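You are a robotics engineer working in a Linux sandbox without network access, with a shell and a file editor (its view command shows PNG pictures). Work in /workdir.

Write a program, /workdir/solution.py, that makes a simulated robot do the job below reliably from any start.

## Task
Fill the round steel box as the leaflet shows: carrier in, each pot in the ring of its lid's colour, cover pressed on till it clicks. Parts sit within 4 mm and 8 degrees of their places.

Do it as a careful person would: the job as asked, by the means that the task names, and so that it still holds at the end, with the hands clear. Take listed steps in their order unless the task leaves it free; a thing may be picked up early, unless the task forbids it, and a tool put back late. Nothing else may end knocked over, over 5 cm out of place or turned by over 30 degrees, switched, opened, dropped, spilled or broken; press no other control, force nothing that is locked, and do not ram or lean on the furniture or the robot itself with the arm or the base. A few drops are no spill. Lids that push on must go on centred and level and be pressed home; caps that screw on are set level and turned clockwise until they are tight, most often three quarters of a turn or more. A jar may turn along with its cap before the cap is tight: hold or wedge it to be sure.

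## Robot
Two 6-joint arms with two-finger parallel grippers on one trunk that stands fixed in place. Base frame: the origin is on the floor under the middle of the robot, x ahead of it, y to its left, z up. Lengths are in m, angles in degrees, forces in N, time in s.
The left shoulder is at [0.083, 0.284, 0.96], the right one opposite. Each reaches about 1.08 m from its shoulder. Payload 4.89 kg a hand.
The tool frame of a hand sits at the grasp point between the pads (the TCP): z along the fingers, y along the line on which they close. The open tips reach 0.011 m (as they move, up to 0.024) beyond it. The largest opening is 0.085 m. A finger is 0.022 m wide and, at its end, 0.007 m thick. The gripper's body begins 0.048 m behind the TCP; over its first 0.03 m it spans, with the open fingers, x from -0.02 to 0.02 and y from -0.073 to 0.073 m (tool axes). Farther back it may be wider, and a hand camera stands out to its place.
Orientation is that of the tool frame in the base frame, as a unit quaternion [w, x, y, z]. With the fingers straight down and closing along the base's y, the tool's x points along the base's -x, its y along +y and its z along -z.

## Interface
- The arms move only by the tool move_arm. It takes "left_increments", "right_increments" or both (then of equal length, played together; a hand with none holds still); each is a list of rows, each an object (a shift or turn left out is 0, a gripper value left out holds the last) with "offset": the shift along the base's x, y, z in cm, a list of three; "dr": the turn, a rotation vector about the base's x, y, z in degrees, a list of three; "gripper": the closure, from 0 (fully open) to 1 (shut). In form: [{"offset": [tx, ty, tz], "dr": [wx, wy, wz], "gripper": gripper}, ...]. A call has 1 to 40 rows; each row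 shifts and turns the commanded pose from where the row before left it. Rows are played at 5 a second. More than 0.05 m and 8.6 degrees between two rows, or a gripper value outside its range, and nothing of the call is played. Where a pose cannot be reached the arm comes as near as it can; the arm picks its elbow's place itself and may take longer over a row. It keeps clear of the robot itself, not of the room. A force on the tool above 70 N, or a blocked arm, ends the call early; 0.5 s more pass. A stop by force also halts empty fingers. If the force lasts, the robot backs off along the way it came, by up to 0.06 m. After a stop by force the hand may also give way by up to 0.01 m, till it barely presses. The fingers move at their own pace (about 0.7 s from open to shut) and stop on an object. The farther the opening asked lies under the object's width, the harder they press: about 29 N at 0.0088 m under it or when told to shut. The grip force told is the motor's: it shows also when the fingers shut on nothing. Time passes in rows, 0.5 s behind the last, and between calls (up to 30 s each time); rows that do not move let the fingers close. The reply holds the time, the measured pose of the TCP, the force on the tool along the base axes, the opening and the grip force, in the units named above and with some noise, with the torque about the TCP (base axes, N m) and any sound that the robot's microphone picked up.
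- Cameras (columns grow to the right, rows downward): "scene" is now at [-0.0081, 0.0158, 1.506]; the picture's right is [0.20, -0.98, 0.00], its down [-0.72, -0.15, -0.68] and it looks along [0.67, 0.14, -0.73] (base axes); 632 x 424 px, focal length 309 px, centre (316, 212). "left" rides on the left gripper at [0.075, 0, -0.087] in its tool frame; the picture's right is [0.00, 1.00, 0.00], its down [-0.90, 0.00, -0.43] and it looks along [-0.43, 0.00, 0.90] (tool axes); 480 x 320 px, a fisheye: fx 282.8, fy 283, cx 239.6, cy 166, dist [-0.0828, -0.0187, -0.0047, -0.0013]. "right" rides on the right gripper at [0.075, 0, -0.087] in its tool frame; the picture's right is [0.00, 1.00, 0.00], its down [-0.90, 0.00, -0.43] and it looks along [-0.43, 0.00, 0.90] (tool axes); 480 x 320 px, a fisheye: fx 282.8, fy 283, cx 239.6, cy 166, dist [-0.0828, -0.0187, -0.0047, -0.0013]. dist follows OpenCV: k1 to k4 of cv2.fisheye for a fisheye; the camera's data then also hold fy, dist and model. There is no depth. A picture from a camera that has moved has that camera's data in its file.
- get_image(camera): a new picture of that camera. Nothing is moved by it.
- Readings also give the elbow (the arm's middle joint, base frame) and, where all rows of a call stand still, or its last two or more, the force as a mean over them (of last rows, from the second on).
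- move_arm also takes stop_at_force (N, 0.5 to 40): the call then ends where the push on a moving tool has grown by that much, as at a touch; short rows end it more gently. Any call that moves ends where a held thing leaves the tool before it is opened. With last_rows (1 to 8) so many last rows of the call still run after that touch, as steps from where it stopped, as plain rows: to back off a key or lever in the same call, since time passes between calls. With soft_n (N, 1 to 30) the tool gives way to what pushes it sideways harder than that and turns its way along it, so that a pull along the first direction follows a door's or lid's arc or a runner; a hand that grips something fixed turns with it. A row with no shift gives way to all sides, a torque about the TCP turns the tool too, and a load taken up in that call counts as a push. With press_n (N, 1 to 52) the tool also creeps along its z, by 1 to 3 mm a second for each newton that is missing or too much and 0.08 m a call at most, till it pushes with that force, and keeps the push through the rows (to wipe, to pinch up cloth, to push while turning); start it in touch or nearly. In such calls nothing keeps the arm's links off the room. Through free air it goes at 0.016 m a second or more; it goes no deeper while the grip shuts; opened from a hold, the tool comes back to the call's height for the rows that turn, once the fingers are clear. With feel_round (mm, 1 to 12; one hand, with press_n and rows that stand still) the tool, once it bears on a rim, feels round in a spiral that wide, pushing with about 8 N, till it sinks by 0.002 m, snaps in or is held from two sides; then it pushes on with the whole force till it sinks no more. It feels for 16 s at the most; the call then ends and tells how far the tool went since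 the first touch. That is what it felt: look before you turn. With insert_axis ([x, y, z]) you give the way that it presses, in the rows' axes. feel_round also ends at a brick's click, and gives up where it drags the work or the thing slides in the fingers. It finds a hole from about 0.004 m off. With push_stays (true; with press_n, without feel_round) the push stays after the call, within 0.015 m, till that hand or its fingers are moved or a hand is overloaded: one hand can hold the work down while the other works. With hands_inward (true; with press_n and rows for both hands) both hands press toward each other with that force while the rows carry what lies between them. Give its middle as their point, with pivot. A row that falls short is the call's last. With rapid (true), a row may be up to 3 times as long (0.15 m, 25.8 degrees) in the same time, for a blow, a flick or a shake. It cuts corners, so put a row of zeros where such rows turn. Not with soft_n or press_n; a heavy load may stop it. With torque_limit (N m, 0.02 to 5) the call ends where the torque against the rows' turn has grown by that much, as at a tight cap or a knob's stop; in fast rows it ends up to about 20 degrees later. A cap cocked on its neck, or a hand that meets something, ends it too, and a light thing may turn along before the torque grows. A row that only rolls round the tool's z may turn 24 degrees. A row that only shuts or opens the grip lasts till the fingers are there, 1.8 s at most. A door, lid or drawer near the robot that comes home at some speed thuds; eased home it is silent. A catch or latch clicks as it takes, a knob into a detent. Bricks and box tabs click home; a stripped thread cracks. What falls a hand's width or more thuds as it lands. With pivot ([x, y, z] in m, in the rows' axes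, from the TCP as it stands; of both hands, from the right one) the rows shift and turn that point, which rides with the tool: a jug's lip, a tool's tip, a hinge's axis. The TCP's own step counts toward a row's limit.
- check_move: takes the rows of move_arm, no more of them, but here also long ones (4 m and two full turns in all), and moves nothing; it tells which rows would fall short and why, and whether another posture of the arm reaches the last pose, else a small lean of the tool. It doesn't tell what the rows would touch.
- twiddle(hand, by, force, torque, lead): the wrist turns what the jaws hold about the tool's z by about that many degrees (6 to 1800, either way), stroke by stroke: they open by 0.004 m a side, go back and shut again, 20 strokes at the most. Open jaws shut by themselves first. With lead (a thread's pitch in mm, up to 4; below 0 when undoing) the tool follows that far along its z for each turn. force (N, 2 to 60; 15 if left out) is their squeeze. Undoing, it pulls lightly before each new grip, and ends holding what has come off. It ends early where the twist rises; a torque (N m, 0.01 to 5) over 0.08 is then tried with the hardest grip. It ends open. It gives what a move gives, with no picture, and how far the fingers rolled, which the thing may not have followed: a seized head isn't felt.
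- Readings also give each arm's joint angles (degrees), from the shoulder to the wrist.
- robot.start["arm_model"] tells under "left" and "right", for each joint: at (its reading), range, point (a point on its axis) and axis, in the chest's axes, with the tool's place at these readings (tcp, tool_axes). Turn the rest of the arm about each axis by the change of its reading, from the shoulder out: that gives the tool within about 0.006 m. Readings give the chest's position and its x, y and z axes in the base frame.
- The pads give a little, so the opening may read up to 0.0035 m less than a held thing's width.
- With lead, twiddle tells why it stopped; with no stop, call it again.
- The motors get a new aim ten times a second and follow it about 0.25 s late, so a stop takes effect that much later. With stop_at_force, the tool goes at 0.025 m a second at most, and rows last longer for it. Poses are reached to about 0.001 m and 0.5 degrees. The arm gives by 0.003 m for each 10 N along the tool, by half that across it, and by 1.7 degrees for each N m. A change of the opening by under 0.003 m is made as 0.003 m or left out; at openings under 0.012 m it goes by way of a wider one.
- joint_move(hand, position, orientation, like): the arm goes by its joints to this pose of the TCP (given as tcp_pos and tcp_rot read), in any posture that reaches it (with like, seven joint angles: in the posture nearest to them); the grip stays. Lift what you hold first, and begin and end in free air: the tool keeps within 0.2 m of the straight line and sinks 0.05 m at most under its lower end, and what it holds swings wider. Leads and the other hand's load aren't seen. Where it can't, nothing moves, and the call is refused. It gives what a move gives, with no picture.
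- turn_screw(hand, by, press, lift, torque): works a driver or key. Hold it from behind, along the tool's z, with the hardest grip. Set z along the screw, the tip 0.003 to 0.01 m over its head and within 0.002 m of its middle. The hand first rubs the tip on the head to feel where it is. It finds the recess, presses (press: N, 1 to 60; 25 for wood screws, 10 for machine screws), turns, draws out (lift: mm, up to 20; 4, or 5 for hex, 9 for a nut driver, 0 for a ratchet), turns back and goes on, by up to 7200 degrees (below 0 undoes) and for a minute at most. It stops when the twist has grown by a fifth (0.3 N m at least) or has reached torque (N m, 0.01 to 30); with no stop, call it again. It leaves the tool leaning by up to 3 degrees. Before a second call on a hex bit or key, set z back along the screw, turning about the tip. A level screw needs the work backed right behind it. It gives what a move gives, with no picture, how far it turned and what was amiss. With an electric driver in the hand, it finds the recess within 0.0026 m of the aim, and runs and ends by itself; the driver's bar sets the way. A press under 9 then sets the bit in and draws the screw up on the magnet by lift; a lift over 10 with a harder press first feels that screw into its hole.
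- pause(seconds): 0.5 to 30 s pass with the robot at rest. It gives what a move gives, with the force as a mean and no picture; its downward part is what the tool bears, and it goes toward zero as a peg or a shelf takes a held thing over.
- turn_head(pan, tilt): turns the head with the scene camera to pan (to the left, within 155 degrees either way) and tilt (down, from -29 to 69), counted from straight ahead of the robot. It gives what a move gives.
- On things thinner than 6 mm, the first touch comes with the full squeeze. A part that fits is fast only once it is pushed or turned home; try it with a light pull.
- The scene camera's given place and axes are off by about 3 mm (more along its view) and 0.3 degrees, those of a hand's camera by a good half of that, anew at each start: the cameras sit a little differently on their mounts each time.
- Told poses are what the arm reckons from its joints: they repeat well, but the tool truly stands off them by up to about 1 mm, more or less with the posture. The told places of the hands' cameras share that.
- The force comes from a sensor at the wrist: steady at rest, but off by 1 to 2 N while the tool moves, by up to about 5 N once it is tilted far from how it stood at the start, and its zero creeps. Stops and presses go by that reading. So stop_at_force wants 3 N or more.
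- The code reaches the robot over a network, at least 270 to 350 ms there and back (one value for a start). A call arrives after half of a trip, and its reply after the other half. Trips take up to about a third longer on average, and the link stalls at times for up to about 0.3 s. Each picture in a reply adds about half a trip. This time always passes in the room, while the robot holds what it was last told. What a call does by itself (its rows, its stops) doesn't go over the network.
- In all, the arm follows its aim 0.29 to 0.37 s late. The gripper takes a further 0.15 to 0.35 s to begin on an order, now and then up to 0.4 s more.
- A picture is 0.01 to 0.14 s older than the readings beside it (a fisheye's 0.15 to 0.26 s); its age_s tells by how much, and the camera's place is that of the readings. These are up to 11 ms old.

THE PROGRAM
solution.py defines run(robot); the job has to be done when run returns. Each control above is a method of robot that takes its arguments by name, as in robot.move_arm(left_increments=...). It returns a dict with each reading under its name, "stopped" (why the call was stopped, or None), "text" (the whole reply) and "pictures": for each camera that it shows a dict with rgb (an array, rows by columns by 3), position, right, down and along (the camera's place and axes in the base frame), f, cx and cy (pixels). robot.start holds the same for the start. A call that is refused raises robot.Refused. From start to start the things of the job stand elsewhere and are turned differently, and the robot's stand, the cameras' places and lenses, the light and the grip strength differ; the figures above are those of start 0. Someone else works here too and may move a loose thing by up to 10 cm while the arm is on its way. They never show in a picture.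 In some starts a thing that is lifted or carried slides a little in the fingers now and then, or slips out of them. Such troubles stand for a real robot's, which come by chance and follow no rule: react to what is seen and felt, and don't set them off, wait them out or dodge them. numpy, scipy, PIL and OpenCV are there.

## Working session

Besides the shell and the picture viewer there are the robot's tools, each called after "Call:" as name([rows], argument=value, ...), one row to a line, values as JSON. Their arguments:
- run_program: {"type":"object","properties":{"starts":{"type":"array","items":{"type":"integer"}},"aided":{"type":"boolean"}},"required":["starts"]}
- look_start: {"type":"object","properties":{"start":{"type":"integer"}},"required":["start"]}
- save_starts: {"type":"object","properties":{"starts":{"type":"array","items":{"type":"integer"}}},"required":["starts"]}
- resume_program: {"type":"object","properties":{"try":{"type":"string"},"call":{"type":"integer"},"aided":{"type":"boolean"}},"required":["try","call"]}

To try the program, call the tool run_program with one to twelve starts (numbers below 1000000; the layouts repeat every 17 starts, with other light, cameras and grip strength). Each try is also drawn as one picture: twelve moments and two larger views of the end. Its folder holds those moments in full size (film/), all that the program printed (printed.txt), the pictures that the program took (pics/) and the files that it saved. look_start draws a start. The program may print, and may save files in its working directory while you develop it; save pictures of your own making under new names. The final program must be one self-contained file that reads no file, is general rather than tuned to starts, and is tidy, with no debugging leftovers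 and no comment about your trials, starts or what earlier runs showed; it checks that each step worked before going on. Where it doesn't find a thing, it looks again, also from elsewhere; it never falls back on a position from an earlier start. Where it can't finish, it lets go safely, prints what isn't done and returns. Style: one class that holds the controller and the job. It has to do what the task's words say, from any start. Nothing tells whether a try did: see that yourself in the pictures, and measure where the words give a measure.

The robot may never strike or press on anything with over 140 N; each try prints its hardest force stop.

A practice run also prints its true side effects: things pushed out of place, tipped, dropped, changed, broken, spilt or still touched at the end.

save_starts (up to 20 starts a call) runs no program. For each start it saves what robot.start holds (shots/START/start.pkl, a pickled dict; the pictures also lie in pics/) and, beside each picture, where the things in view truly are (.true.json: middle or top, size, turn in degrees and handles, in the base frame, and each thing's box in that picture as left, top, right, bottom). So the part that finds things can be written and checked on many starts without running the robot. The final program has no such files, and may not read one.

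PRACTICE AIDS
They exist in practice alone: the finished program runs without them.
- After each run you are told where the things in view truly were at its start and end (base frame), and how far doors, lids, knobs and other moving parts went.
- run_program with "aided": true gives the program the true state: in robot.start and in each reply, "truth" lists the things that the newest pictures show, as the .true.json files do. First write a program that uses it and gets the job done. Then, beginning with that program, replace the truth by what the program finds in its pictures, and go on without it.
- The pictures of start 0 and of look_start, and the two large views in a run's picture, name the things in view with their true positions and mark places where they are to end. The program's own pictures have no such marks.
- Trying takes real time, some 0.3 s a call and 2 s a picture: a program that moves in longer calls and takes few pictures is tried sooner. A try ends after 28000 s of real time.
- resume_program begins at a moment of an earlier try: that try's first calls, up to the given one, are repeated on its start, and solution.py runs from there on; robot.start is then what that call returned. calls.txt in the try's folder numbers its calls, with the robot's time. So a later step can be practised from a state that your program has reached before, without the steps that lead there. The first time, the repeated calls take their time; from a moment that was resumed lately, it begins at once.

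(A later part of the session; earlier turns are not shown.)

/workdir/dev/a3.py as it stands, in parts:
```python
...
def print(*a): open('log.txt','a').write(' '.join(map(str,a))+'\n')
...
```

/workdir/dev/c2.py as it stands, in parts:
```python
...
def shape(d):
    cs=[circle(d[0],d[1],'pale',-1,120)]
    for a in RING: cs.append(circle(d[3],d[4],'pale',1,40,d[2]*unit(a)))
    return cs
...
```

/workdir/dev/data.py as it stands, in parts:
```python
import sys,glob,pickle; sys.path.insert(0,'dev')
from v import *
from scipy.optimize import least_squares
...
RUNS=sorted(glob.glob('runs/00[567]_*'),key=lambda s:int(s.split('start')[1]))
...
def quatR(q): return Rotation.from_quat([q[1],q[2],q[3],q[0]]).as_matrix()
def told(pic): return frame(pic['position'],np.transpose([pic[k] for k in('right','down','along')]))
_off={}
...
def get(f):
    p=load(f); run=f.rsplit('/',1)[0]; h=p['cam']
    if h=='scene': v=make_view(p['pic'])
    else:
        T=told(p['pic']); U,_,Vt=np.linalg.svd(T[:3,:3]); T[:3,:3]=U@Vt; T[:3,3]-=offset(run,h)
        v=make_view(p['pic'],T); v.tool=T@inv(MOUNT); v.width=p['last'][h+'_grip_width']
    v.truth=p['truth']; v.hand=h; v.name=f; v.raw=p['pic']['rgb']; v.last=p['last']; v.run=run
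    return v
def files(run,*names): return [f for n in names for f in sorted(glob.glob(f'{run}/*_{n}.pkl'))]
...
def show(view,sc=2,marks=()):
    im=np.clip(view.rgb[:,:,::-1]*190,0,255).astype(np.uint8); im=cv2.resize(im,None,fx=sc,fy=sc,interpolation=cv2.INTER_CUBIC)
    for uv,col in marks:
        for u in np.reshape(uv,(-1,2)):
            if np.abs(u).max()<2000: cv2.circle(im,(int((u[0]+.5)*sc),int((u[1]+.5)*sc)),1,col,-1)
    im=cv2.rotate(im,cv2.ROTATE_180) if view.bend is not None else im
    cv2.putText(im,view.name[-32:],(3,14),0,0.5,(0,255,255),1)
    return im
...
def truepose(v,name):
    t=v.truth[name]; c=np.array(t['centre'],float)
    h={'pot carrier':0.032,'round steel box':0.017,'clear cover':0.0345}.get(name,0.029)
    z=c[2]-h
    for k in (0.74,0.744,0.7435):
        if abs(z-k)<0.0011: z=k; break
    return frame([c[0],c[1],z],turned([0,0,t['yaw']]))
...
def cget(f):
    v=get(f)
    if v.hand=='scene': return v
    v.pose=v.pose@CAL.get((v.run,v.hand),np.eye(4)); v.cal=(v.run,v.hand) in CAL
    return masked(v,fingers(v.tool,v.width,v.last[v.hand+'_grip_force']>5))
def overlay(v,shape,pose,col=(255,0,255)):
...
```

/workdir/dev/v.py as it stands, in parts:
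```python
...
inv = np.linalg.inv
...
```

```bash
cd /workdir && cat > dev/p1.py <<'E'
"""Fill the round steel box as the leaflet shows: carrier, six pots, cover.

Every part is round, so it is found by fitting its circles to the edges in a picture.
Poses are 4x4 matrices in the base frame; a part's frame sits at the middle of its foot, z up.
Lengths are in m, angles in degrees, forces in N.
"""
from types import SimpleNamespace

import cv2
import numpy as np
from numpy.linalg import inv, norm
from scipy import ndimage
from scipy.spatial.transform import Rotation

UP = np.array([0.0, 0.0, 1.0])
HANDS = ('left', 'right')
USUAL_TABLE_HEIGHT = 0.74

# The rings in the leaflet's order of filling, with their angles; white lies toward the leaflet.
RINGS = {'green': 150, 'white': 90, 'brown': 30, 'red': -30, 'blue': -90, 'yellow': -150}
# The share of red, green and blue that each colour takes out of white.
DYES = {'green': (0.73, 0.47, 0.65), 'white': (0.04, 0.03, 0.0), 'brown': (0.54, 0.69, 0.77),
        'red': (0.30, 0.74, 0.73), 'blue': (0.77, 0.60, 0.27), 'yellow': (0.09, 0.26, 0.79)}
RING_PITCH, PLATE_HEIGHT, BOX_FLOOR, COVER_SEAT = 0.056, 0.0205, 0.0038, 0.028
HOVER = 0.07


# ---------------------------------------------------------------- geometry

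def unit(angle):
    """Level unit vector(s) at this heading."""
    a = np.radians(angle)
    return np.stack([np.cos(a), np.sin(a), 0 * a], -1)


def heading(vector):
    return np.degrees(np.arctan2(vector[..., 1], vector[..., 0]))


def wrap(angle):
    return (angle + 180) % 360 - 180


def turned(vector):
    """Rotation matrix of a rotation vector."""
    return cv2.Rodrigues(np.radians(np.asarray(vector, float)))[0]


def turn_between(a, b):
    """Rotation vector that takes the axes of pose a to those of pose b."""
    return Rotation.from_matrix(b[..., :3, :3] @ a[:3, :3].T).as_rotvec(degrees=True)


def frame(origin, axes=np.eye(3)):
    """Pose(s) from origin(s) and axes."""
    origin, axes = np.asarray(origin, float), np.asarray(axes, float)
    pose = np.zeros(np.broadcast_shapes(origin.shape[:-1], axes.shape[:-2]) + (4, 4))
    pose[..., :3, :3], pose[..., :3, 3], pose[..., 3, 3] = axes, origin, 1
    return pose


def apply(pose, points):
    return points @ pose[:3, :3].T + pose[:3, 3]


def raised(pose, height):
    return frame(height * UP) @ pose


def apart(a, b):
    """Level distance between two poses."""
    return norm(a[..., :2, 3] - b[..., :2, 3], axis=-1)


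def lean(pose):
    """Angle between a part's axis and the vertical."""
    return np.degrees(np.arccos(np.clip(pose[2, 2], -1, 1)))


def levelled(pose):
    """The pose turned upright by the shortest way."""
    axis = np.cross(pose[:3, 2], UP)
    return frame(pose[:3, 3], turned(axis / (norm(axis) + 1e-12) * lean(pose)) @ pose[:3, :3])


def tool_axes(yaw, tilt=0.0, roll=0.0):
    """Fingers down with the camera on the side away from yaw; a tilt below 0 brings it on top."""
    angles = np.stack(np.broadcast_arrays(yaw, np.negative(tilt), roll), -1)
    return Rotation.from_euler('ZYX', angles, degrees=True).as_matrix() * [-1, 1, -1]


# ---------------------------------------------------------------- arm and hand

CAMERA_MOUNT = frame([0.075, 0, -0.087], turned([0, -25.5, 0]) @ turned([0, 0, 90]))


def posture(hand, tools):
    """The arm's stretch, its last joint's angle and the middle of its wrist at these tool poses."""
    side = 1 if hand == 'left' else -1
    shoulder = np.array([0.06, 0.42 * side, 0.96])
    fingers, front = tools[..., :3, 2], -tools[..., :3, 0]
    wrist = tools[..., :3, 3] - 0.242 * fingers - shoulder
    span = np.maximum(norm(wrist[..., :2], axis=-1), 0.135)
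    plane = heading(wrist) + side * np.degrees(np.arcsin(0.134 / span))
    link = np.cross(fingers, unit(plane + 90))
    bend = norm(link, axis=-1)
    link /= bend[..., None] + 1e-12
    joint = wrist - 0.1 * link
    stretch = np.hypot((joint * unit(plane)).sum(-1), joint[..., 2])
    roll = np.degrees(np.arctan2((np.cross(front, link) * fingers).sum(-1), (link * front).sum(-1)))
    reachable = (stretch < 0.803) & (span > 0.27) & (np.abs(roll) < 168) & (bend > 0.4)
    return SimpleNamespace(reachable=reachable, yaw=plane + roll, wrist=joint + shoulder)


def tool_path(hand, start, end, shares):
    """Tool poses between two, turning the way round that the last joint allows."""
    angles = []
    for pose in (start, end):
        yaw, pitch, roll = Rotation.from_matrix(pose[:3, :3] * [-1, 1, -1]).as_euler('ZYX', degrees=True)
        near = posture(hand, pose).yaw
        angles.append(np.array([near + wrap(yaw - near), -pitch, roll]))
    shares = np.asarray(shares)[:, None]
    between = angles[0] + shares * (angles[1] - angles[0])
    return frame(start[:3, 3] + shares * (end - start)[:3, 3], tool_axes(*between.T))


def tip_length(opening):
    """How far the fingertips reach beyond the TCP."""
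    return np.interp(opening, [0, 0.025, 0.047, 0.06, 0.075, 0.085], [0.024, 0.0235, 0.0215, 0.019, 0.015, 0.011])


def hand_spheres(opening):
    """Rows of x, y, z, radius that fill out the hand, in the tool frame."""
    y, tip = opening / 2, tip_length(opening)
    finger = [(-0.007, y + 0.004, tip - 0.004, 0.0045), (0.007, y + 0.004, tip - 0.004, 0.0045),
              (-0.005, y + 0.007, tip - 0.022, 0.008), (0.005, y + 0.007, tip - 0.022, 0.008),
              (0, y + 0.014, tip - 0.045, 0.014), (0, 0.05, -0.068, 0.024)]
    body = [(0.075, 0, -0.095, 0.028), (0, 0, -0.075, 0.027), (0, 0, -0.115, 0.045), (0, 0, -0.17, 0.05),
            (0, 0, -0.242, 0.065)]
    return np.vstack([finger, np.multiply(finger, [1, -1, 1, 1]), body])


def finger_corners(tool, opening, holding):
    """Corner points of the pads and links, as far as they hide something from the hand's camera."""
    y, tip = opening / 2, tip_length(opening)
    pad = [(y, tip + 0.001), (y + 0.008, tip + 0.001), (y + 0.015, tip - 0.022), (y, tip - 0.04)]
    link = [(y + 0.002, tip - 0.04), (y + 0.024, tip - 0.038), (0.052 + 0.4 * y, -0.06), (0.012, -0.06)]
    return [apply(tool, np.array([(x, side * v, z) for v, z in corners for x in (0.002 if holding else -depth, depth)]))
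            for side in (-1, 1) for corners, depth in ((pad, 0.012), (link, 0.016))]


# ---------------------------------------------------------------- the parts

def arc(eye, radius, height, layer, count, sign=1, low=-np.inf, high=np.inf, centre=(0, 0, 0)):
    """Points of a level circle where its side faces the eye by a slope between low and high.

    The picture layer rises outward across the circle, or inward with sign -1.
    """
    out = unit(np.arange(count) * 360 / count)
    points = centre + radius * out + height * UP
    facing = ((eye - points) * out).sum(1) / max(eye[2] - height, 1e-6)
    keep = (facing > low) & (facing < high)
    return SimpleNamespace(points=points[keep], along=sign * np.cross(UP, out[keep]), layer=layer)


def box_edges(eye):
    return [arc(eye, 0.0942, 0.0264, 'warm', 120, low=-0.6), arc(eye, 0.0904, 0.033, 'warm', 120, high=-0.6),
            arc(eye, 0.088, 0.034, 'tone', 60)]


def carrier_edges(eye):
    rings = [arc(eye, 0.0274, PLATE_HEIGHT, 'pale', 36, centre=RING_PITCH * unit(angle))
             for colour, angle in RINGS.items() if colour != 'white']
    return [arc(eye, 0.0851, PLATE_HEIGHT, 'pale', 108, sign=-1, high=0.2)] + rings


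def pot_edges(eye):
    return [arc(eye, 0.0229, 0.0573, 'tone', 72, high=0), arc(eye, 0.0231, 0.0418, 'tone', 60, low=0.05),
            arc(eye, 0.0225, 0.0008, 'tone', 48, low=0.1)]


def cover_edges(eye):
    return [arc(eye, 0.0139, 0.066, 'light', 48, high=0.1), arc(eye, 0.0901, 0.0432, 'tone', 90, high=0),
            arc(eye, 0.0938, 0, 'tone', 90, low=0), arc(eye, 0.0904, 0, 'warm', 90, sign=-1, high=0),
            arc(eye, 0.0929, 0.006, 'warm', 60, high=0)]


# solids: inner radius, outer radius, bottom, top; grip: the TCP's height over the foot;
# entry: the foot's height over its place from which the last, guarded stretch begins.
PARTS = {
    'box': SimpleNamespace(edges=box_edges, solids=[(0.088, 0.094, 0, 0.034), (0, 0.09, 0, 0.004)]),
    'carrier': SimpleNamespace(edges=carrier_edges, solids=[(0, 0.085, 0.016, 0.021), (0, 0.011, 0.02, 0.064)],
                               grip=0.065, width=0.022, wide=0.06, release=0.05, entry=0.036),
    'cover': SimpleNamespace(edges=cover_edges, solids=[(0, 0.093, 0, 0.046), (0, 0.014, 0.046, 0.069)],
                             grip=0.0745, width=0.0275, wide=0.06, release=0.05, entry=0.016),
    **dict.fromkeys(RINGS, SimpleNamespace(edges=pot_edges, solids=[(0, 0.0235, 0, 0.058)],
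                                           grip=0.054, width=0.047, wide=0.068, release=0.055, entry=0.028)),
}
LID_TOP = np.array([(x, y, 58) for x in range(-20, 21) for y in range(-20, 21) if np.hypot(x, y) < 20.5]) / 1000


def solid_corners(pose, solid):
    """Points on the two rims of one of a part's solids."""
    _, radius, bottom, top = solid
    ring = (radius + 0.001) * unit(np.arange(0, 360, 15))
    return apply(pose, np.vstack([ring + bottom * UP, ring + top * UP]))


def grasps(name, tilts):
    """Tool poses that grip a part, in its frame: one row for each tilt, all the way round it."""
    yaw, tilt = (a.ravel() for a in np.meshgrid(np.arange(0, 360, 5), tilts))
    axes = tool_axes(yaw, tilt)
    return frame(PARTS[name].grip * UP - 0.012 * axes[:, :, 2] * [1, 1, 0], axes).reshape(len(tilts), -1, 4, 4)


# ---------------------------------------------------------------- pictures

def camera_pose(picture):
    axes = np.transpose([picture[key] for key in ('right', 'down', 'along')])
    return frame(picture['position'], Rotation.from_matrix(axes).as_matrix())


def make_view(picture, pose):
    """A picture ready for measuring: its colours, the slopes of its layers and the camera."""
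    rgb = picture['rgb'].astype(np.float32)
    rgb = cv2.GaussianBlur(rgb / max(np.percentile(rgb.max(2), 80), 1), (0, 0), 0.7)
    r, g, b = cv2.split(rgb)
    grey = (r + g + b) / 3
    gain = 1 / (cv2.GaussianBlur(grey, (0, 0), 8)[..., None] + 0.15)
    layers = {'tone': (np.dstack([grey, r - g, (r + g) / 2 - b]), gain), 'light': (grey[..., None], gain),
              'pale': (rgb.min(2, keepdims=True), gain), 'warm': (((r - b) / (r + b + 0.2))[..., None], 2)}
    return SimpleNamespace(
        rgb=rgb, pose=pose, clear=np.pad(np.ones(np.subtract(grey.shape, 6), np.float32), 3),
        slopes={name: [np.gradient(layer, axis=k) * by for k in (1, 0)] for name, (layer, by) in layers.items()},
        focal=np.array([picture['f'], picture.get('fy', picture['f'])]),
        centre=np.array([picture['cx'], picture['cy']]),
        fisheye=picture['dist'] if picture.get('model') == 'fisheye' else None)


def pixels(view, points):
    """Pixel places of points given in the camera's frame."""
    xy, z = points[..., :2], points[..., 2:]
    if view.fisheye is None:
        return view.centre + view.focal * xy / np.maximum(z, 1e-3)
    r = norm(xy, axis=-1, keepdims=True) + 1e-12
    angle = np.minimum(np.arctan2(r, z), 1.3)
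    return view.centre + view.focal * xy / r * angle * np.polyval([*view.fisheye[::-1], 1], angle ** 2)


def project(view, points):
    return pixels(view, apply(inv(view.pose), points))


def sample(image, uv):
    """The image's channels at these pixel places; 0 outside of it."""
    flat = uv.reshape(-1, 2).astype(np.float32)
    grid = np.pad(flat, ((0, 256 - len(flat) % 256), (0, 0))).reshape(-1, 256, 2)
    values = cv2.remap(image, grid, None, cv2.INTER_LINEAR).reshape(grid.size // 2, -1)
    return values[:len(flat)].reshape(*uv.shape[:-1], values.shape[1])


def in_sight(view, uv):
    return sample(view.clear, uv)[..., 0] > 0.99


def masked(view, hulls):
    """The view without what these convex bodies hide."""
    clear = view.clear.copy()
    for corners in hulls:
        uv = np.clip(project(view, corners), -3000, 3000)
        cv2.fillConvexPoly(clear, cv2.convexHull(np.round(uv).astype(np.int32)), 0)
    return SimpleNamespace(**{**vars(view), 'clear': clear})


def contrast(layer, slope):
    """A change of tone counts either way; the other layers have to rise."""
    return norm(slope, axis=-1) if layer == 'tone' else slope[..., 0]


def find_edges(view, relative, contour, reach):
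    """For each point of a contour in sight: the picture's edge across it, its normal and strength."""
    uv = pixels(view, apply(relative, contour.points))
    along = pixels(view, apply(relative, contour.points + 1e-4 * contour.along)) - uv
    normal = along[:, ::-1] * [-1, 1] / (norm(along, axis=1, keepdims=True) + 1e-12)
    seen = in_sight(view, uv)
    uv, normal = uv[seen], normal[seen]
    steps = np.arange(-reach - 0.5, reach + 0.51, 0.5)
    du, dv = (sample(slope, uv[:, None] + steps[:, None] * normal[:, None]) for slope in view.slopes[contour.layer])
    profile = contrast(contour.layer, du * normal[:, None, :1] + dv * normal[:, None, 1:])
    before, here, after = profile[:, :-2], profile[:, 1:-1], profile[:, 2:]
    peaks = np.where((here >= before) & (here > after), here * (1 - 0.5 * (steps[1:-1] / reach) ** 2), 0)
    best = np.arange(len(uv)), peaks.argmax(1)
    bend = np.minimum(before[best] - 2 * here[best] + after[best], -1e-9)
    shift = steps[1 + best[1]] + 0.25 * np.clip((before[best] - after[best]) / bend, -1, 1)
    return contour.points[seen], uv + shift[:, None] * normal, normal, np.clip(peaks[best] / 0.04, 0, 1)


def refine(views, edges, pose, spread, reaches=(5, 3, 2, 2), pivot=0.0):
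    """Fit a part's edges to the views, and tell which share of them then lies on a picture's edge.

    spread says how far the part may be off in x, y, z and in the turns about them (round the
    point pivot over its foot); six more values do the same for the camera on its mount.
    """
    spread = np.pad(np.array(spread, float), (0, 12 - len(spread)))
    free = np.eye(12)[spread > 0] * spread
    about = apply(pose, pivot * UP)

    def poses(x):
        q = x @ free
        return frame(about + q[:3], turned(q[3:6])) @ frame(-about) @ pose, frame(q[6:9], turned(q[9:]))

    def relatives(x):
        part, mount = poses(x)
        return [inv(view.pose @ mount) @ part for view in views]

    def misses(x):
        return np.concatenate([((pixels(view, apply(relative, points)) - uv) * normal).sum(1)
                               for view, relative, (points, uv, normal, _) in zip(views, relatives(x), found)])

    x = np.zeros(len(free))
    for reach in reaches:
        found = []
        for view, relative in zip(views, relatives(x)):
            pieces = [find_edges(view, relative, contour, reach) for contour in edges(inv(relative)[:3, 3])]
            found.append([np.concatenate(column) for column in zip(*pieces)])
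        strength = np.concatenate([columns[3] for columns in found])
        miss, step = misses(x), np.zeros(len(x))
        slope = np.array([misses(x + 1e-3 * e) - miss for e in np.eye(len(x))]).T / 1e-3
        for scale in reach / np.array([2, 3, 4, 4]):
            weight = strength / (1 + ((miss + slope @ step) / scale) ** 2) ** 2
            step = -np.linalg.solve(slope.T * weight @ slope + np.eye(len(x)), slope.T @ (weight * miss) + x)
        x += step
    hits = strength * (np.abs(misses(x)) < 0.9)
    part, mount = poses(x)
    return SimpleNamespace(pose=part, mount=mount, share=hits.sum() / max(len(hits), 1), count=len(hits))


def top_slopes(view, layer, centre, cells, step):
    """A layer's slopes along x and y on a level grid round centre, and where the grid is in sight."""
    line = np.arange(-cells, cells + 1) * step
    uv = project(view, centre + np.dstack([*np.meshgrid(line, line), np.zeros((len(line), len(line)))]))
    du, dv = (sample(slope, uv) for slope in view.slopes[layer])
    clear = sample(view.clear, uv)
    ways = [np.gradient(uv, axis=axis).astype(np.float32) for axis in (1, 0)]
    return [(du * d[..., :1] + dv * d[..., 1:]) * clear / (norm(d, axis=-1, keepdims=True) + 1e-6)
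            for d in ways] + [clear[..., 0]]


def candidates(view, edges, pose, half, step, most):
    """The level shifts of a pose, up to half either way, at which its edges get the most votes."""
    eye, cells = view.pose[:3, 3], int(half / step)
    contours = [contour for contour in edges(apply(inv(pose), eye)) if len(contour.points)]
    votes = seen = np.zeros((2 * cells + 1, 2 * cells + 1), np.float32)
    for contour in contours:
        rays = apply(pose, np.array([contour.points, contour.points + 1e-3 * contour.along])) - eye
        depth = rays[0, :, 2].mean()
        points, ahead = (eye + rays * depth / np.minimum(rays[..., 2:], -0.01))[..., :2]
        ways = (ahead - points) / (norm(ahead - points, axis=1, keepdims=True) + 1e-12)
        shifts = np.clip(np.round((points - pose[:2, 3]) / step), -150, 150).astype(int)
        border = np.abs(shifts).max()
        centre = np.append(pose[:2, 3], eye[2] + depth)
        dx, dy, clear = top_slopes(view, contour.layer, centre, cells + border, step)
        for (i, j), (c, s) in zip(shifts + border, ways.astype(np.float32)):
            window = np.s_[j:j + len(votes), i:i + len(votes)]
            across = contrast(contour.layer, s * dx[window] - c * dy[window])
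            along = np.abs(contrast(contour.layer, c * dx[window] + s * dy[window]))
            votes, seen = votes + np.clip((across - along) / 0.05, 0, 1), seen + clear[window]
    votes = votes / np.maximum(seen, 1 + 0.5 * sum(len(contour.points) for contour in contours))
    peaks = np.argwhere((votes == ndimage.maximum_filter(votes, 7)) & (votes > 0.15))
    peaks = peaks[np.argsort(-votes[tuple(peaks.T)])][:most]
    return [(votes[j, i], frame([(i - cells) * step, (j - cells) * step, 0]) @ pose) for j, i in peaks]


def best_fit(view, edges, poses, half, step, spread, most=3, **options):
    """The best fit among the best candidates round several first guesses."""
    found = [candidate for pose in poses for candidate in candidates(view, edges, pose, half, step, most)]
    found = [pose for _, pose in sorted(found, key=lambda candidate: -candidate[0])[:most]] or poses[:1]
    fits = [refine([view], edges, pose, spread, **options) for pose in found]
    return max(fits, key=lambda fit: fit.share * min(fit.count, 100))


def dye_misses(colour, white):
    """How far a colour is from each of the six; a sheen only thins a dye."""
    taken = 1 - colour / np.maximum(white, 1e-3)
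    return {name: norm(taken - np.multiply(dye, np.clip(taken @ dye / np.dot(dye, dye), 0.4, 1.15)))
            for name, dye in DYES.items()}


def lid_colour(view, pose):
    """The colour of the lid there and how clearly its label strip shows; (None, 0) if it is no lid."""
    uv = project(view, apply(pose, LID_TOP))
    seen = in_sight(view, uv)
    if seen.mean() < 0.7:
        return None, 0
    points, rgb = LID_TOP[seen], sample(view.rgb, uv[seen])
    strips = []
    for angle in range(0, 180, 10):
        across, along = np.abs(points @ unit(angle)), np.abs(points @ unit(angle + 90))
        lid, label = rgb[across > 0.0095], rgb[(across < 0.0055) & (along < 0.018)]
        colour = np.median(lid, 0)
        plain, marked = (norm(patch - colour, axis=1).mean() / (norm(colour) + 1e-3) for patch in (lid, label))
        strips.append((marked, plain, colour, label))
    marked, plain, colour, label = max(strips, key=lambda strip: strip[0] - strip[1])
    paper = label[label.min(1) >= np.percentile(label.min(1), 75)].mean(0)
    name, miss = min(dye_misses(colour, paper).items(), key=lambda item: item[1])
    labelled = marked > max(3 * plain, 0.08) and plain < 0.14 and paper.min() > max(0.5, 0.7 * paper.max())
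    return (name, marked / (plain + 0.01)) if labelled and miss < (0.22 if name == 'white' else 0.1) else (None, 0)


def sort_rings(view, pose):
    """The carrier's pose turned by sixths till its rings show their colours; None if they don't."""
    circle = unit(np.arange(0, 360, 10))

    def shade(radius, angle):
        uv = project(view, apply(pose, RING_PITCH * unit(angle) + radius * circle + PLATE_HEIGHT * UP))
        uv = uv[in_sight(view, uv)]
        return np.median(sample(view.rgb, uv), 0) if len(uv) > 8 else None

    rings = {angle: (shade(0.0261, angle), shade(0.031, angle)) for angle in RINGS.values()}
    rings = {angle: dye_misses(ring, plate) for angle, (ring, plate) in rings.items()
             if ring is not None and plate is not None}
    costs = {turn: sum(rings[wrap(angle + turn)][name] for name, angle in RINGS.items() if wrap(angle + turn) in rings)
             for turn in range(0, 360, 60)}
    best, second = sorted(costs, key=costs.get)[:2]
    return pose @ frame([0, 0, 0], turned([0, 0, best])) if costs[best] < 0.7 * costs[second] else None


def lettering(view, pose):
    """The sharpest edges on a lid's top as a contour, to know that lid's place again."""
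    points = LID_TOP[in_sight(view, project(view, apply(pose, LID_TOP)))]
    relative = inv(view.pose) @ pose

    def light(shift):
        return sample(view.rgb, pixels(view, apply(relative, points + shift))).mean(1)

    slope = np.stack([light(step) - light(-step) for step in 2e-4 * np.eye(3)[:2]] + [0 * points[:, 0]], 1)
    sharpest = np.argsort(-norm(slope, axis=1))[:80]
    out = slope[sharpest] / (norm(slope[sharpest], axis=1, keepdims=True) + 1e-9)
    contour = SimpleNamespace(points=points[sharpest], along=np.cross(UP, out), layer='light')
    _, uv, normal, _ = find_edges(view, relative, contour, 1.5)
    here, ahead = (pixels(view, apply(relative, contour.points + step * out)) for step in (0, 1e-4))
    shift = ((uv - here) * normal).sum(1) / np.maximum(((ahead - here) * normal).sum(1), 1e-3)
    contour.points = contour.points + 1e-4 * shift[:, None] * out
    return contour


def straight_edge(view, centre, angles, distances, half):
    """Heading and distance from centre of the clearest straight line at which the wood ends."""
    best = (0, None, None)
    for angle in angles:
        points = centre + distances[:, None, None] * unit(angle) + np.linspace(-half, half, 60)[:, None] * unit(angle + 90)
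        r, _, b = np.moveaxis(sample(view.rgb, project(view, points)), -1, 0)
        warmth = (r - b) / (r + b + 0.2)
        fall = np.clip(warmth[:-4] - warmth[4:], 0, 0.2).mean(1)
        best = max(best, (fall.max(), angle, distances[2 + fall.argmax()]), key=lambda line: line[0])
    return best[1:] if best[0] > 0.05 else None
E
cat > dev/data2.py <<'E'
exec(open('dev/data.py').read().replace('from v import *','from p1 import *').replace('MOUNT','CAMERA_MOUNT').replace("make_view(p['pic'])","make_view(p['pic'],camera_pose(p['pic']))").replace("fingers(v.tool","finger_corners(v.tool").replace('view.bend','view.fisheye'))
E
cat > dev/c11.py <<'E'
from data2 import *
import time
out=[]
for run in RUNS:
    v=cget(files(run,'scene0')[0]); t0=time.time()
    c=truepose(v,'round steel box')[:3,3]
    a,d=straight_edge(v,c,np.arange(-180,180,2),np.arange(0.105,0.24,0.002),0.12)
    a2,d2=straight_edge(v,c,a+180+np.arange(-8,8.1,0.5),np.arange(0.15,0.5,0.002),0.3)
    s=f'{run[-7:]} leaflet {a} {d:.3f} front {a2-180} {d2:.3f} {time.time()-t0:.2f}s'
    # carrier rings
    for f in files(run,'carrier_hover','survey0','carrier_at'):
        v=cget(f); T=truepose(v,'pot carrier'); S=frame([0.02,-0.01,0])@T@frame([0,0,0],turned([0,0,137])); t0=time.time()
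        r=best_fit(v,carrier_edges,[S@frame([0,0,0],turned([0,0,y])) for y in range(0,60,12)],0.11,0.002,[.01,.01,0,0,0,10])
        P=sort_rings(v,r.pose)
        s+=f' | {r.share:.2f} '
        if P is not None:
            r=refine([v],carrier_edges,P,[.01,.01,0,0,0,10]); s+=f'{r.share:.2f} {apart(r.pose,T)*1e3:.1f} {turn_between(T,r.pose)[2]:.1f} {time.time()-t0:.1f}s'
    print(s)
E
python dev/c11.py
```

```text
_start0 leaflet 44 0.127 front 45.0 0.288 0.06s | 0.53 0.55 0.1 -5.4 0.2s | 0.79 0.94 1.6 -0.7 0.2s | 0.48 
_start1 leaflet 46 0.151 front 45.0 0.268 0.06s | 0.52 0.52 0.2 -4.2 0.2s | 0.75 0.88 0.3 0.3 0.2s | 0.49 
_start2 leaflet 44 0.123 front 45.0 0.284 0.06s | 0.51 0.53 0.1 -4.4 0.2s | 0.74 0.91 0.8 -0.2 0.3s | 0.49 
_start3 leaflet 46 0.149 front 45.0 0.278 0.07s | 0.50 0.52 0.1 -4.3 0.3s | 0.75 0.91 0.1 0.3 0.3s | 0.48 0.46 0.2 3.6 0.3s
_start4 leaflet 46 0.153 front 45.0 0.272 0.07s | 0.52 0.54 0.3 -4.3 0.2s | 0.70 0.84 0.3 0.2 0.2s | 0.48 0.45 0.1 3.7 0.2sTraceback (most recent call last):
  File "/workdir/dev/c11.py", line 8, in <module>
    a2,d2=straight_edge(v,c,a+180+np.arange(-8,8.1,0.5),np.arange(0.15,0.5,0.002),0.3)
    ^^^^^
TypeError: cannot unpack non-iterable NoneType object
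```

```bash
cd /workdir && cat > dev/c12.py <<'E'
from data2 import *
for run in RUNS:
    v=cget(files(run,'scene0')[0]); c=truepose(v,'round steel box')[:3,3]
    D=np.arange(0.08,0.2,0.004)
    pts=c+D[:,None,None]*unit(45)+np.linspace(-.12,.12,60)[:,None]*unit(135)
    r,_,b=np.moveaxis(sample(v.rgb,project(v,pts)),-1,0)
    if run[-2:] in('t5','t0','t6','14'): print(run[-7:],(np.mean((r-b)/(r+b+.2),1)*100).astype(int))
E
python dev/c12.py
```

```text
_start0 [ 8  9 10 11 12 12 13 14 16 17 17 15 10  6  3  2  1  1  1  1  1  1  2  2  2  2  2  3  3  3]
_start5 [ 9  9 10 10 11 12 13 13 13 14 14 13 11  9  7  5  5  4  4  4  4  4  4  4  4  5  5  5  5  5]
_start6 [ 3  4  4  5  6  6  7  8  8  9 10 11 12 12 10  7  4  1  0  0  0  0  0  0  0  0  0  0  0  0]
start14 [ 3  3  3  4  5  6  7  8  9 10 11 12 13 12 10  5  2  0 -1 -2 -2 -2 -2 -2 -2 -2 -2 -1 -1 -1]
```

```bash
cd /workdir && python - <<'E'
s=open('dev/p1.py').read()
s=s.replace("""        fall = np.clip(warmth[:-4] - warmth[4:], 0, 0.2).mean(1)
        best = max(best, (fall.max(), angle, distances[2 + fall.argmax()]), key=lambda line: line[0])
    return best[1:] if best[0] > 0.05 else None""","""        fall = np.clip(warmth[:-6] - warmth[6:], -0.1, 0.2).mean(1)
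        best = max(best, (fall.max(), angle, distances[3 + fall.argmax()]), key=lambda line: line[0])
    return best[1:] if best[0] > 0.03 else None""")
open('dev/p1.py','w').write(s)
s=open('dev/c11.py').read()
s=s.replace("range(0,60,12)],0.11,0.002,[.01,.01,0,0,0,10])","range(0,60,10)],0.11,0.002,[.01,.01,0,0,0,10],reaches=(10,7,5,3,2,2))").replace("0.105,0.24","0.1,0.24")
open('dev/c11.py','w').write(s)
E
python dev/c11.py
```

```text
_start0 leaflet 44 0.128 front 45.0 0.288 0.06s | 0.87 1.00 0.1 -0.6 0.3s | 0.79 0.94 1.6 -0.7 0.3s | 0.86 1.00 0.1 -0.6 0.3s
_start1 leaflet 46 0.152 front 45.0 0.270 0.07s | 0.87 1.00 0.1 0.4 0.3s | 0.75 0.88 0.3 0.3 0.3s | 0.86 1.00 0.1 0.4 0.3s
_start2 leaflet 44 0.124 front 45.0 0.286 0.08s | 0.86 0.99 0.1 -0.0 0.4s | 0.74 0.91 0.8 -0.2 0.4s | 0.86 1.00 0.0 -0.0 0.4s
_start3 leaflet 46 0.150 front 45.5 0.276 0.08s | 0.87 1.00 0.2 0.3 0.3s | 0.75 0.91 0.1 0.3 0.3s | 0.86 1.00 0.1 0.3 0.3s
_start4 leaflet 46 0.152 front 45.0 0.272 0.07s | 0.86 1.00 0.1 0.4 0.3s | 0.70 0.85 0.3 0.2 0.3s | 0.85 0.99 0.1 0.4 0.4sTraceback (most recent call last):
  File "/workdir/dev/c11.py", line 8, in <module>
    a2,d2=straight_edge(v,c,a+180+np.arange(-8,8.1,0.5),np.arange(0.15,0.5,0.002),0.3)
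    ^^^^^
TypeError: cannot unpack non-iterable NoneType object
```

```bash
cd /workdir && python - <<'E'
s=open('dev/p1.py').read()
s=s[:s.index('def straight_edge')]+'''def straight_edge(view, centre, angles, distances, half, measure):
    """Heading, distance from centre and height of the greatest step in colour along a straight, level line."""
    along = np.linspace(-half, half, 60)[:, None] * unit(angles + 90)[:, None, None]
    points = centre + distances[:, None, None] * unit(angles)[:, None, None] + along
    shade = np.log(sample(view.rgb, project(view, points)) + 0.1)
    steps = measure(np.clip(shade[:, 6:] - shade[:, :-6], -0.3, 0.3).mean(2))
    i, j = np.unravel_index(steps.argmax(), steps.shape)
    return angles[i], distances[j + 3], steps[i, j]
'''
open('dev/p1.py','w').write(s)
s=open('dev/c11.py').read()
s=s.replace("a,d=straight_edge(v,c,np.arange(-180,180,2),np.arange(0.1,0.24,0.002),0.12)","a,d,h=straight_edge(v,c,np.arange(-180,180,2),np.arange(0.1,0.24,0.002),0.12,lambda s:s[...,2])")
s=s.replace("a2,d2=straight_edge(v,c,a+180+np.arange(-8,8.1,0.5),np.arange(0.15,0.5,0.002),0.3)","a2,d2,h2=straight_edge(v,c,a+180+np.arange(-8,8.1,0.5),np.arange(0.15,0.5,0.002),0.3,lambda s:norm(s,axis=-1))")
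s=s.replace("{d:.3f} front {a2-180} {d2:.3f}","{d:.3f} {h:.2f} front {a2-180} {d2:.3f} {h2:.2f}")
open('dev/c11.py','w').write(s)
E
python dev/c11.py
```

```text
_start0 leaflet 42 0.128 0.30 front 45.5 0.278 0.43 0.11s | 0.87 1.00 0.1 -0.6 0.3s | 0.79 0.94 1.6 -0.7 0.3s | 0.86 1.00 0.1 -0.6 0.4s
_start1 leaflet 44 0.152 0.30 front 45.0 0.260 0.41 0.09s | 0.87 1.00 0.1 0.4 0.3s | 0.75 0.88 0.3 0.3 0.3s | 0.86 1.00 0.1 0.4 0.4s
_start2 leaflet 42 0.124 0.30 front 45.5 0.276 0.50 0.11s | 0.86 0.99 0.1 -0.0 0.4s | 0.74 0.91 0.8 -0.2 0.3s | 0.86 1.00 0.0 -0.0 0.3s
_start3 leaflet 44 0.150 0.30 front 46.0 0.266 0.47 0.08s | 0.87 1.00 0.2 0.3 0.3s | 0.75 0.91 0.1 0.3 0.3s | 0.86 1.00 0.1 0.3 0.3s
_start4 leaflet 44 0.152 0.30 front 46.0 0.262 0.46 0.11s | 0.86 1.00 0.1 0.4 0.3s | 0.70 0.85 0.3 0.2 0.3s | 0.85 0.99 0.1 0.4 0.3s
_start5 leaflet 46 0.138 0.22 front 45.5 0.274 0.46 0.07s | 0.87 1.00 0.1 -0.1 0.3s | 0.83 0.96 0.4 -0.3 0.3s | 0.86 1.00 0.1 -0.1 0.3s
_start6 leaflet 46 0.146 0.30 front 45.0 0.278 0.35 0.10s | 0.87 1.00 0.0 -0.3 0.3s | 0.75 0.91 0.5 -0.4 0.3s | 0.86 1.00 0.1 -0.3 0.3s
_start7 leaflet 46 0.146 0.30 front 45.5 0.266 0.46 0.07s | 0.86 1.00 0.1 -0.2 0.3s | 0.74 0.87 0.3 -0.4 0.3s | 0.86 1.00 0.1 -0.2 0.3s
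_start8 leaflet 44 0.140 0.30 front 45.5 0.272 0.49 0.07s | 0.86 0.99 0.3 0.1 0.3s | 0.75 0.90 1.0 -0.1 0.3s | 0.86 1.00 0.2 0.1 0.4s
_start9 leaflet 44 0.144 0.30 front 44.5 0.268 0.47 0.12s | 0.87 1.00 0.2 0.4 0.4s | 0.74 0.91 0.4 0.3 0.3s | 0.86 1.00 0.1 0.4 0.3s
start10 leaflet 46 0.136 0.29 front 45.5 0.288 0.28 0.10s | 0.85 0.99 0.1 0.0 0.3s | 0.64 0.72 0.8 -0.2 0.3s | 0.86 1.00 0.1 0.1 0.3s
start11 leaflet 42 0.146 0.30 front 45.5 0.268 0.43 0.12s | 0.86 0.99 0.1 0.3 0.3s | 0.75 0.88 0.5 0.1 0.3s | 0.86 1.00 0.1 0.3 0.3s
start12 leaflet 44 0.150 0.30 front 45.0 0.266 0.41 0.08s | 0.86 1.00 0.1 -0.2 0.3s | 0.77 0.92 0.4 -0.3 0.3s | 0.86 1.00 0.1 -0.2 0.3s
start13 leaflet 42 0.166 0.30 front 45.5 0.258 0.42 0.13s | 0.86 1.00 0.2 0.0 0.4s | 0.71 0.83 0.8 -0.2 0.3s | 0.86 1.00 0.0 0.0 0.3s
start14 leaflet 44 0.140 0.30 front 45.0 0.268 0.48 0.09s | 0.87 1.00 0.2 0.2 0.3s | 0.72 0.87 1.0 0.0 0.3s | 0.86 0.99 0.2 0.2 0.4s
start15 leaflet 42 0.140 0.30 front 45.5 0.274 0.43 0.13s | 0.86 0.99 0.1 -0.0 0.3s | 0.60 0.71 0.6 -0.7 0.3s | 0.86 1.00 0.1 -0.0 0.3s
start16 leaflet 44 0.146 0.30 front 45.0 0.266 0.34 0.07s | 0.86 1.00 0.2 -0.4 0.3s | 0.73 0.85 0.4 -0.4 0.3s | 0.85 0.98 0.1 -0.4 0.4s
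```

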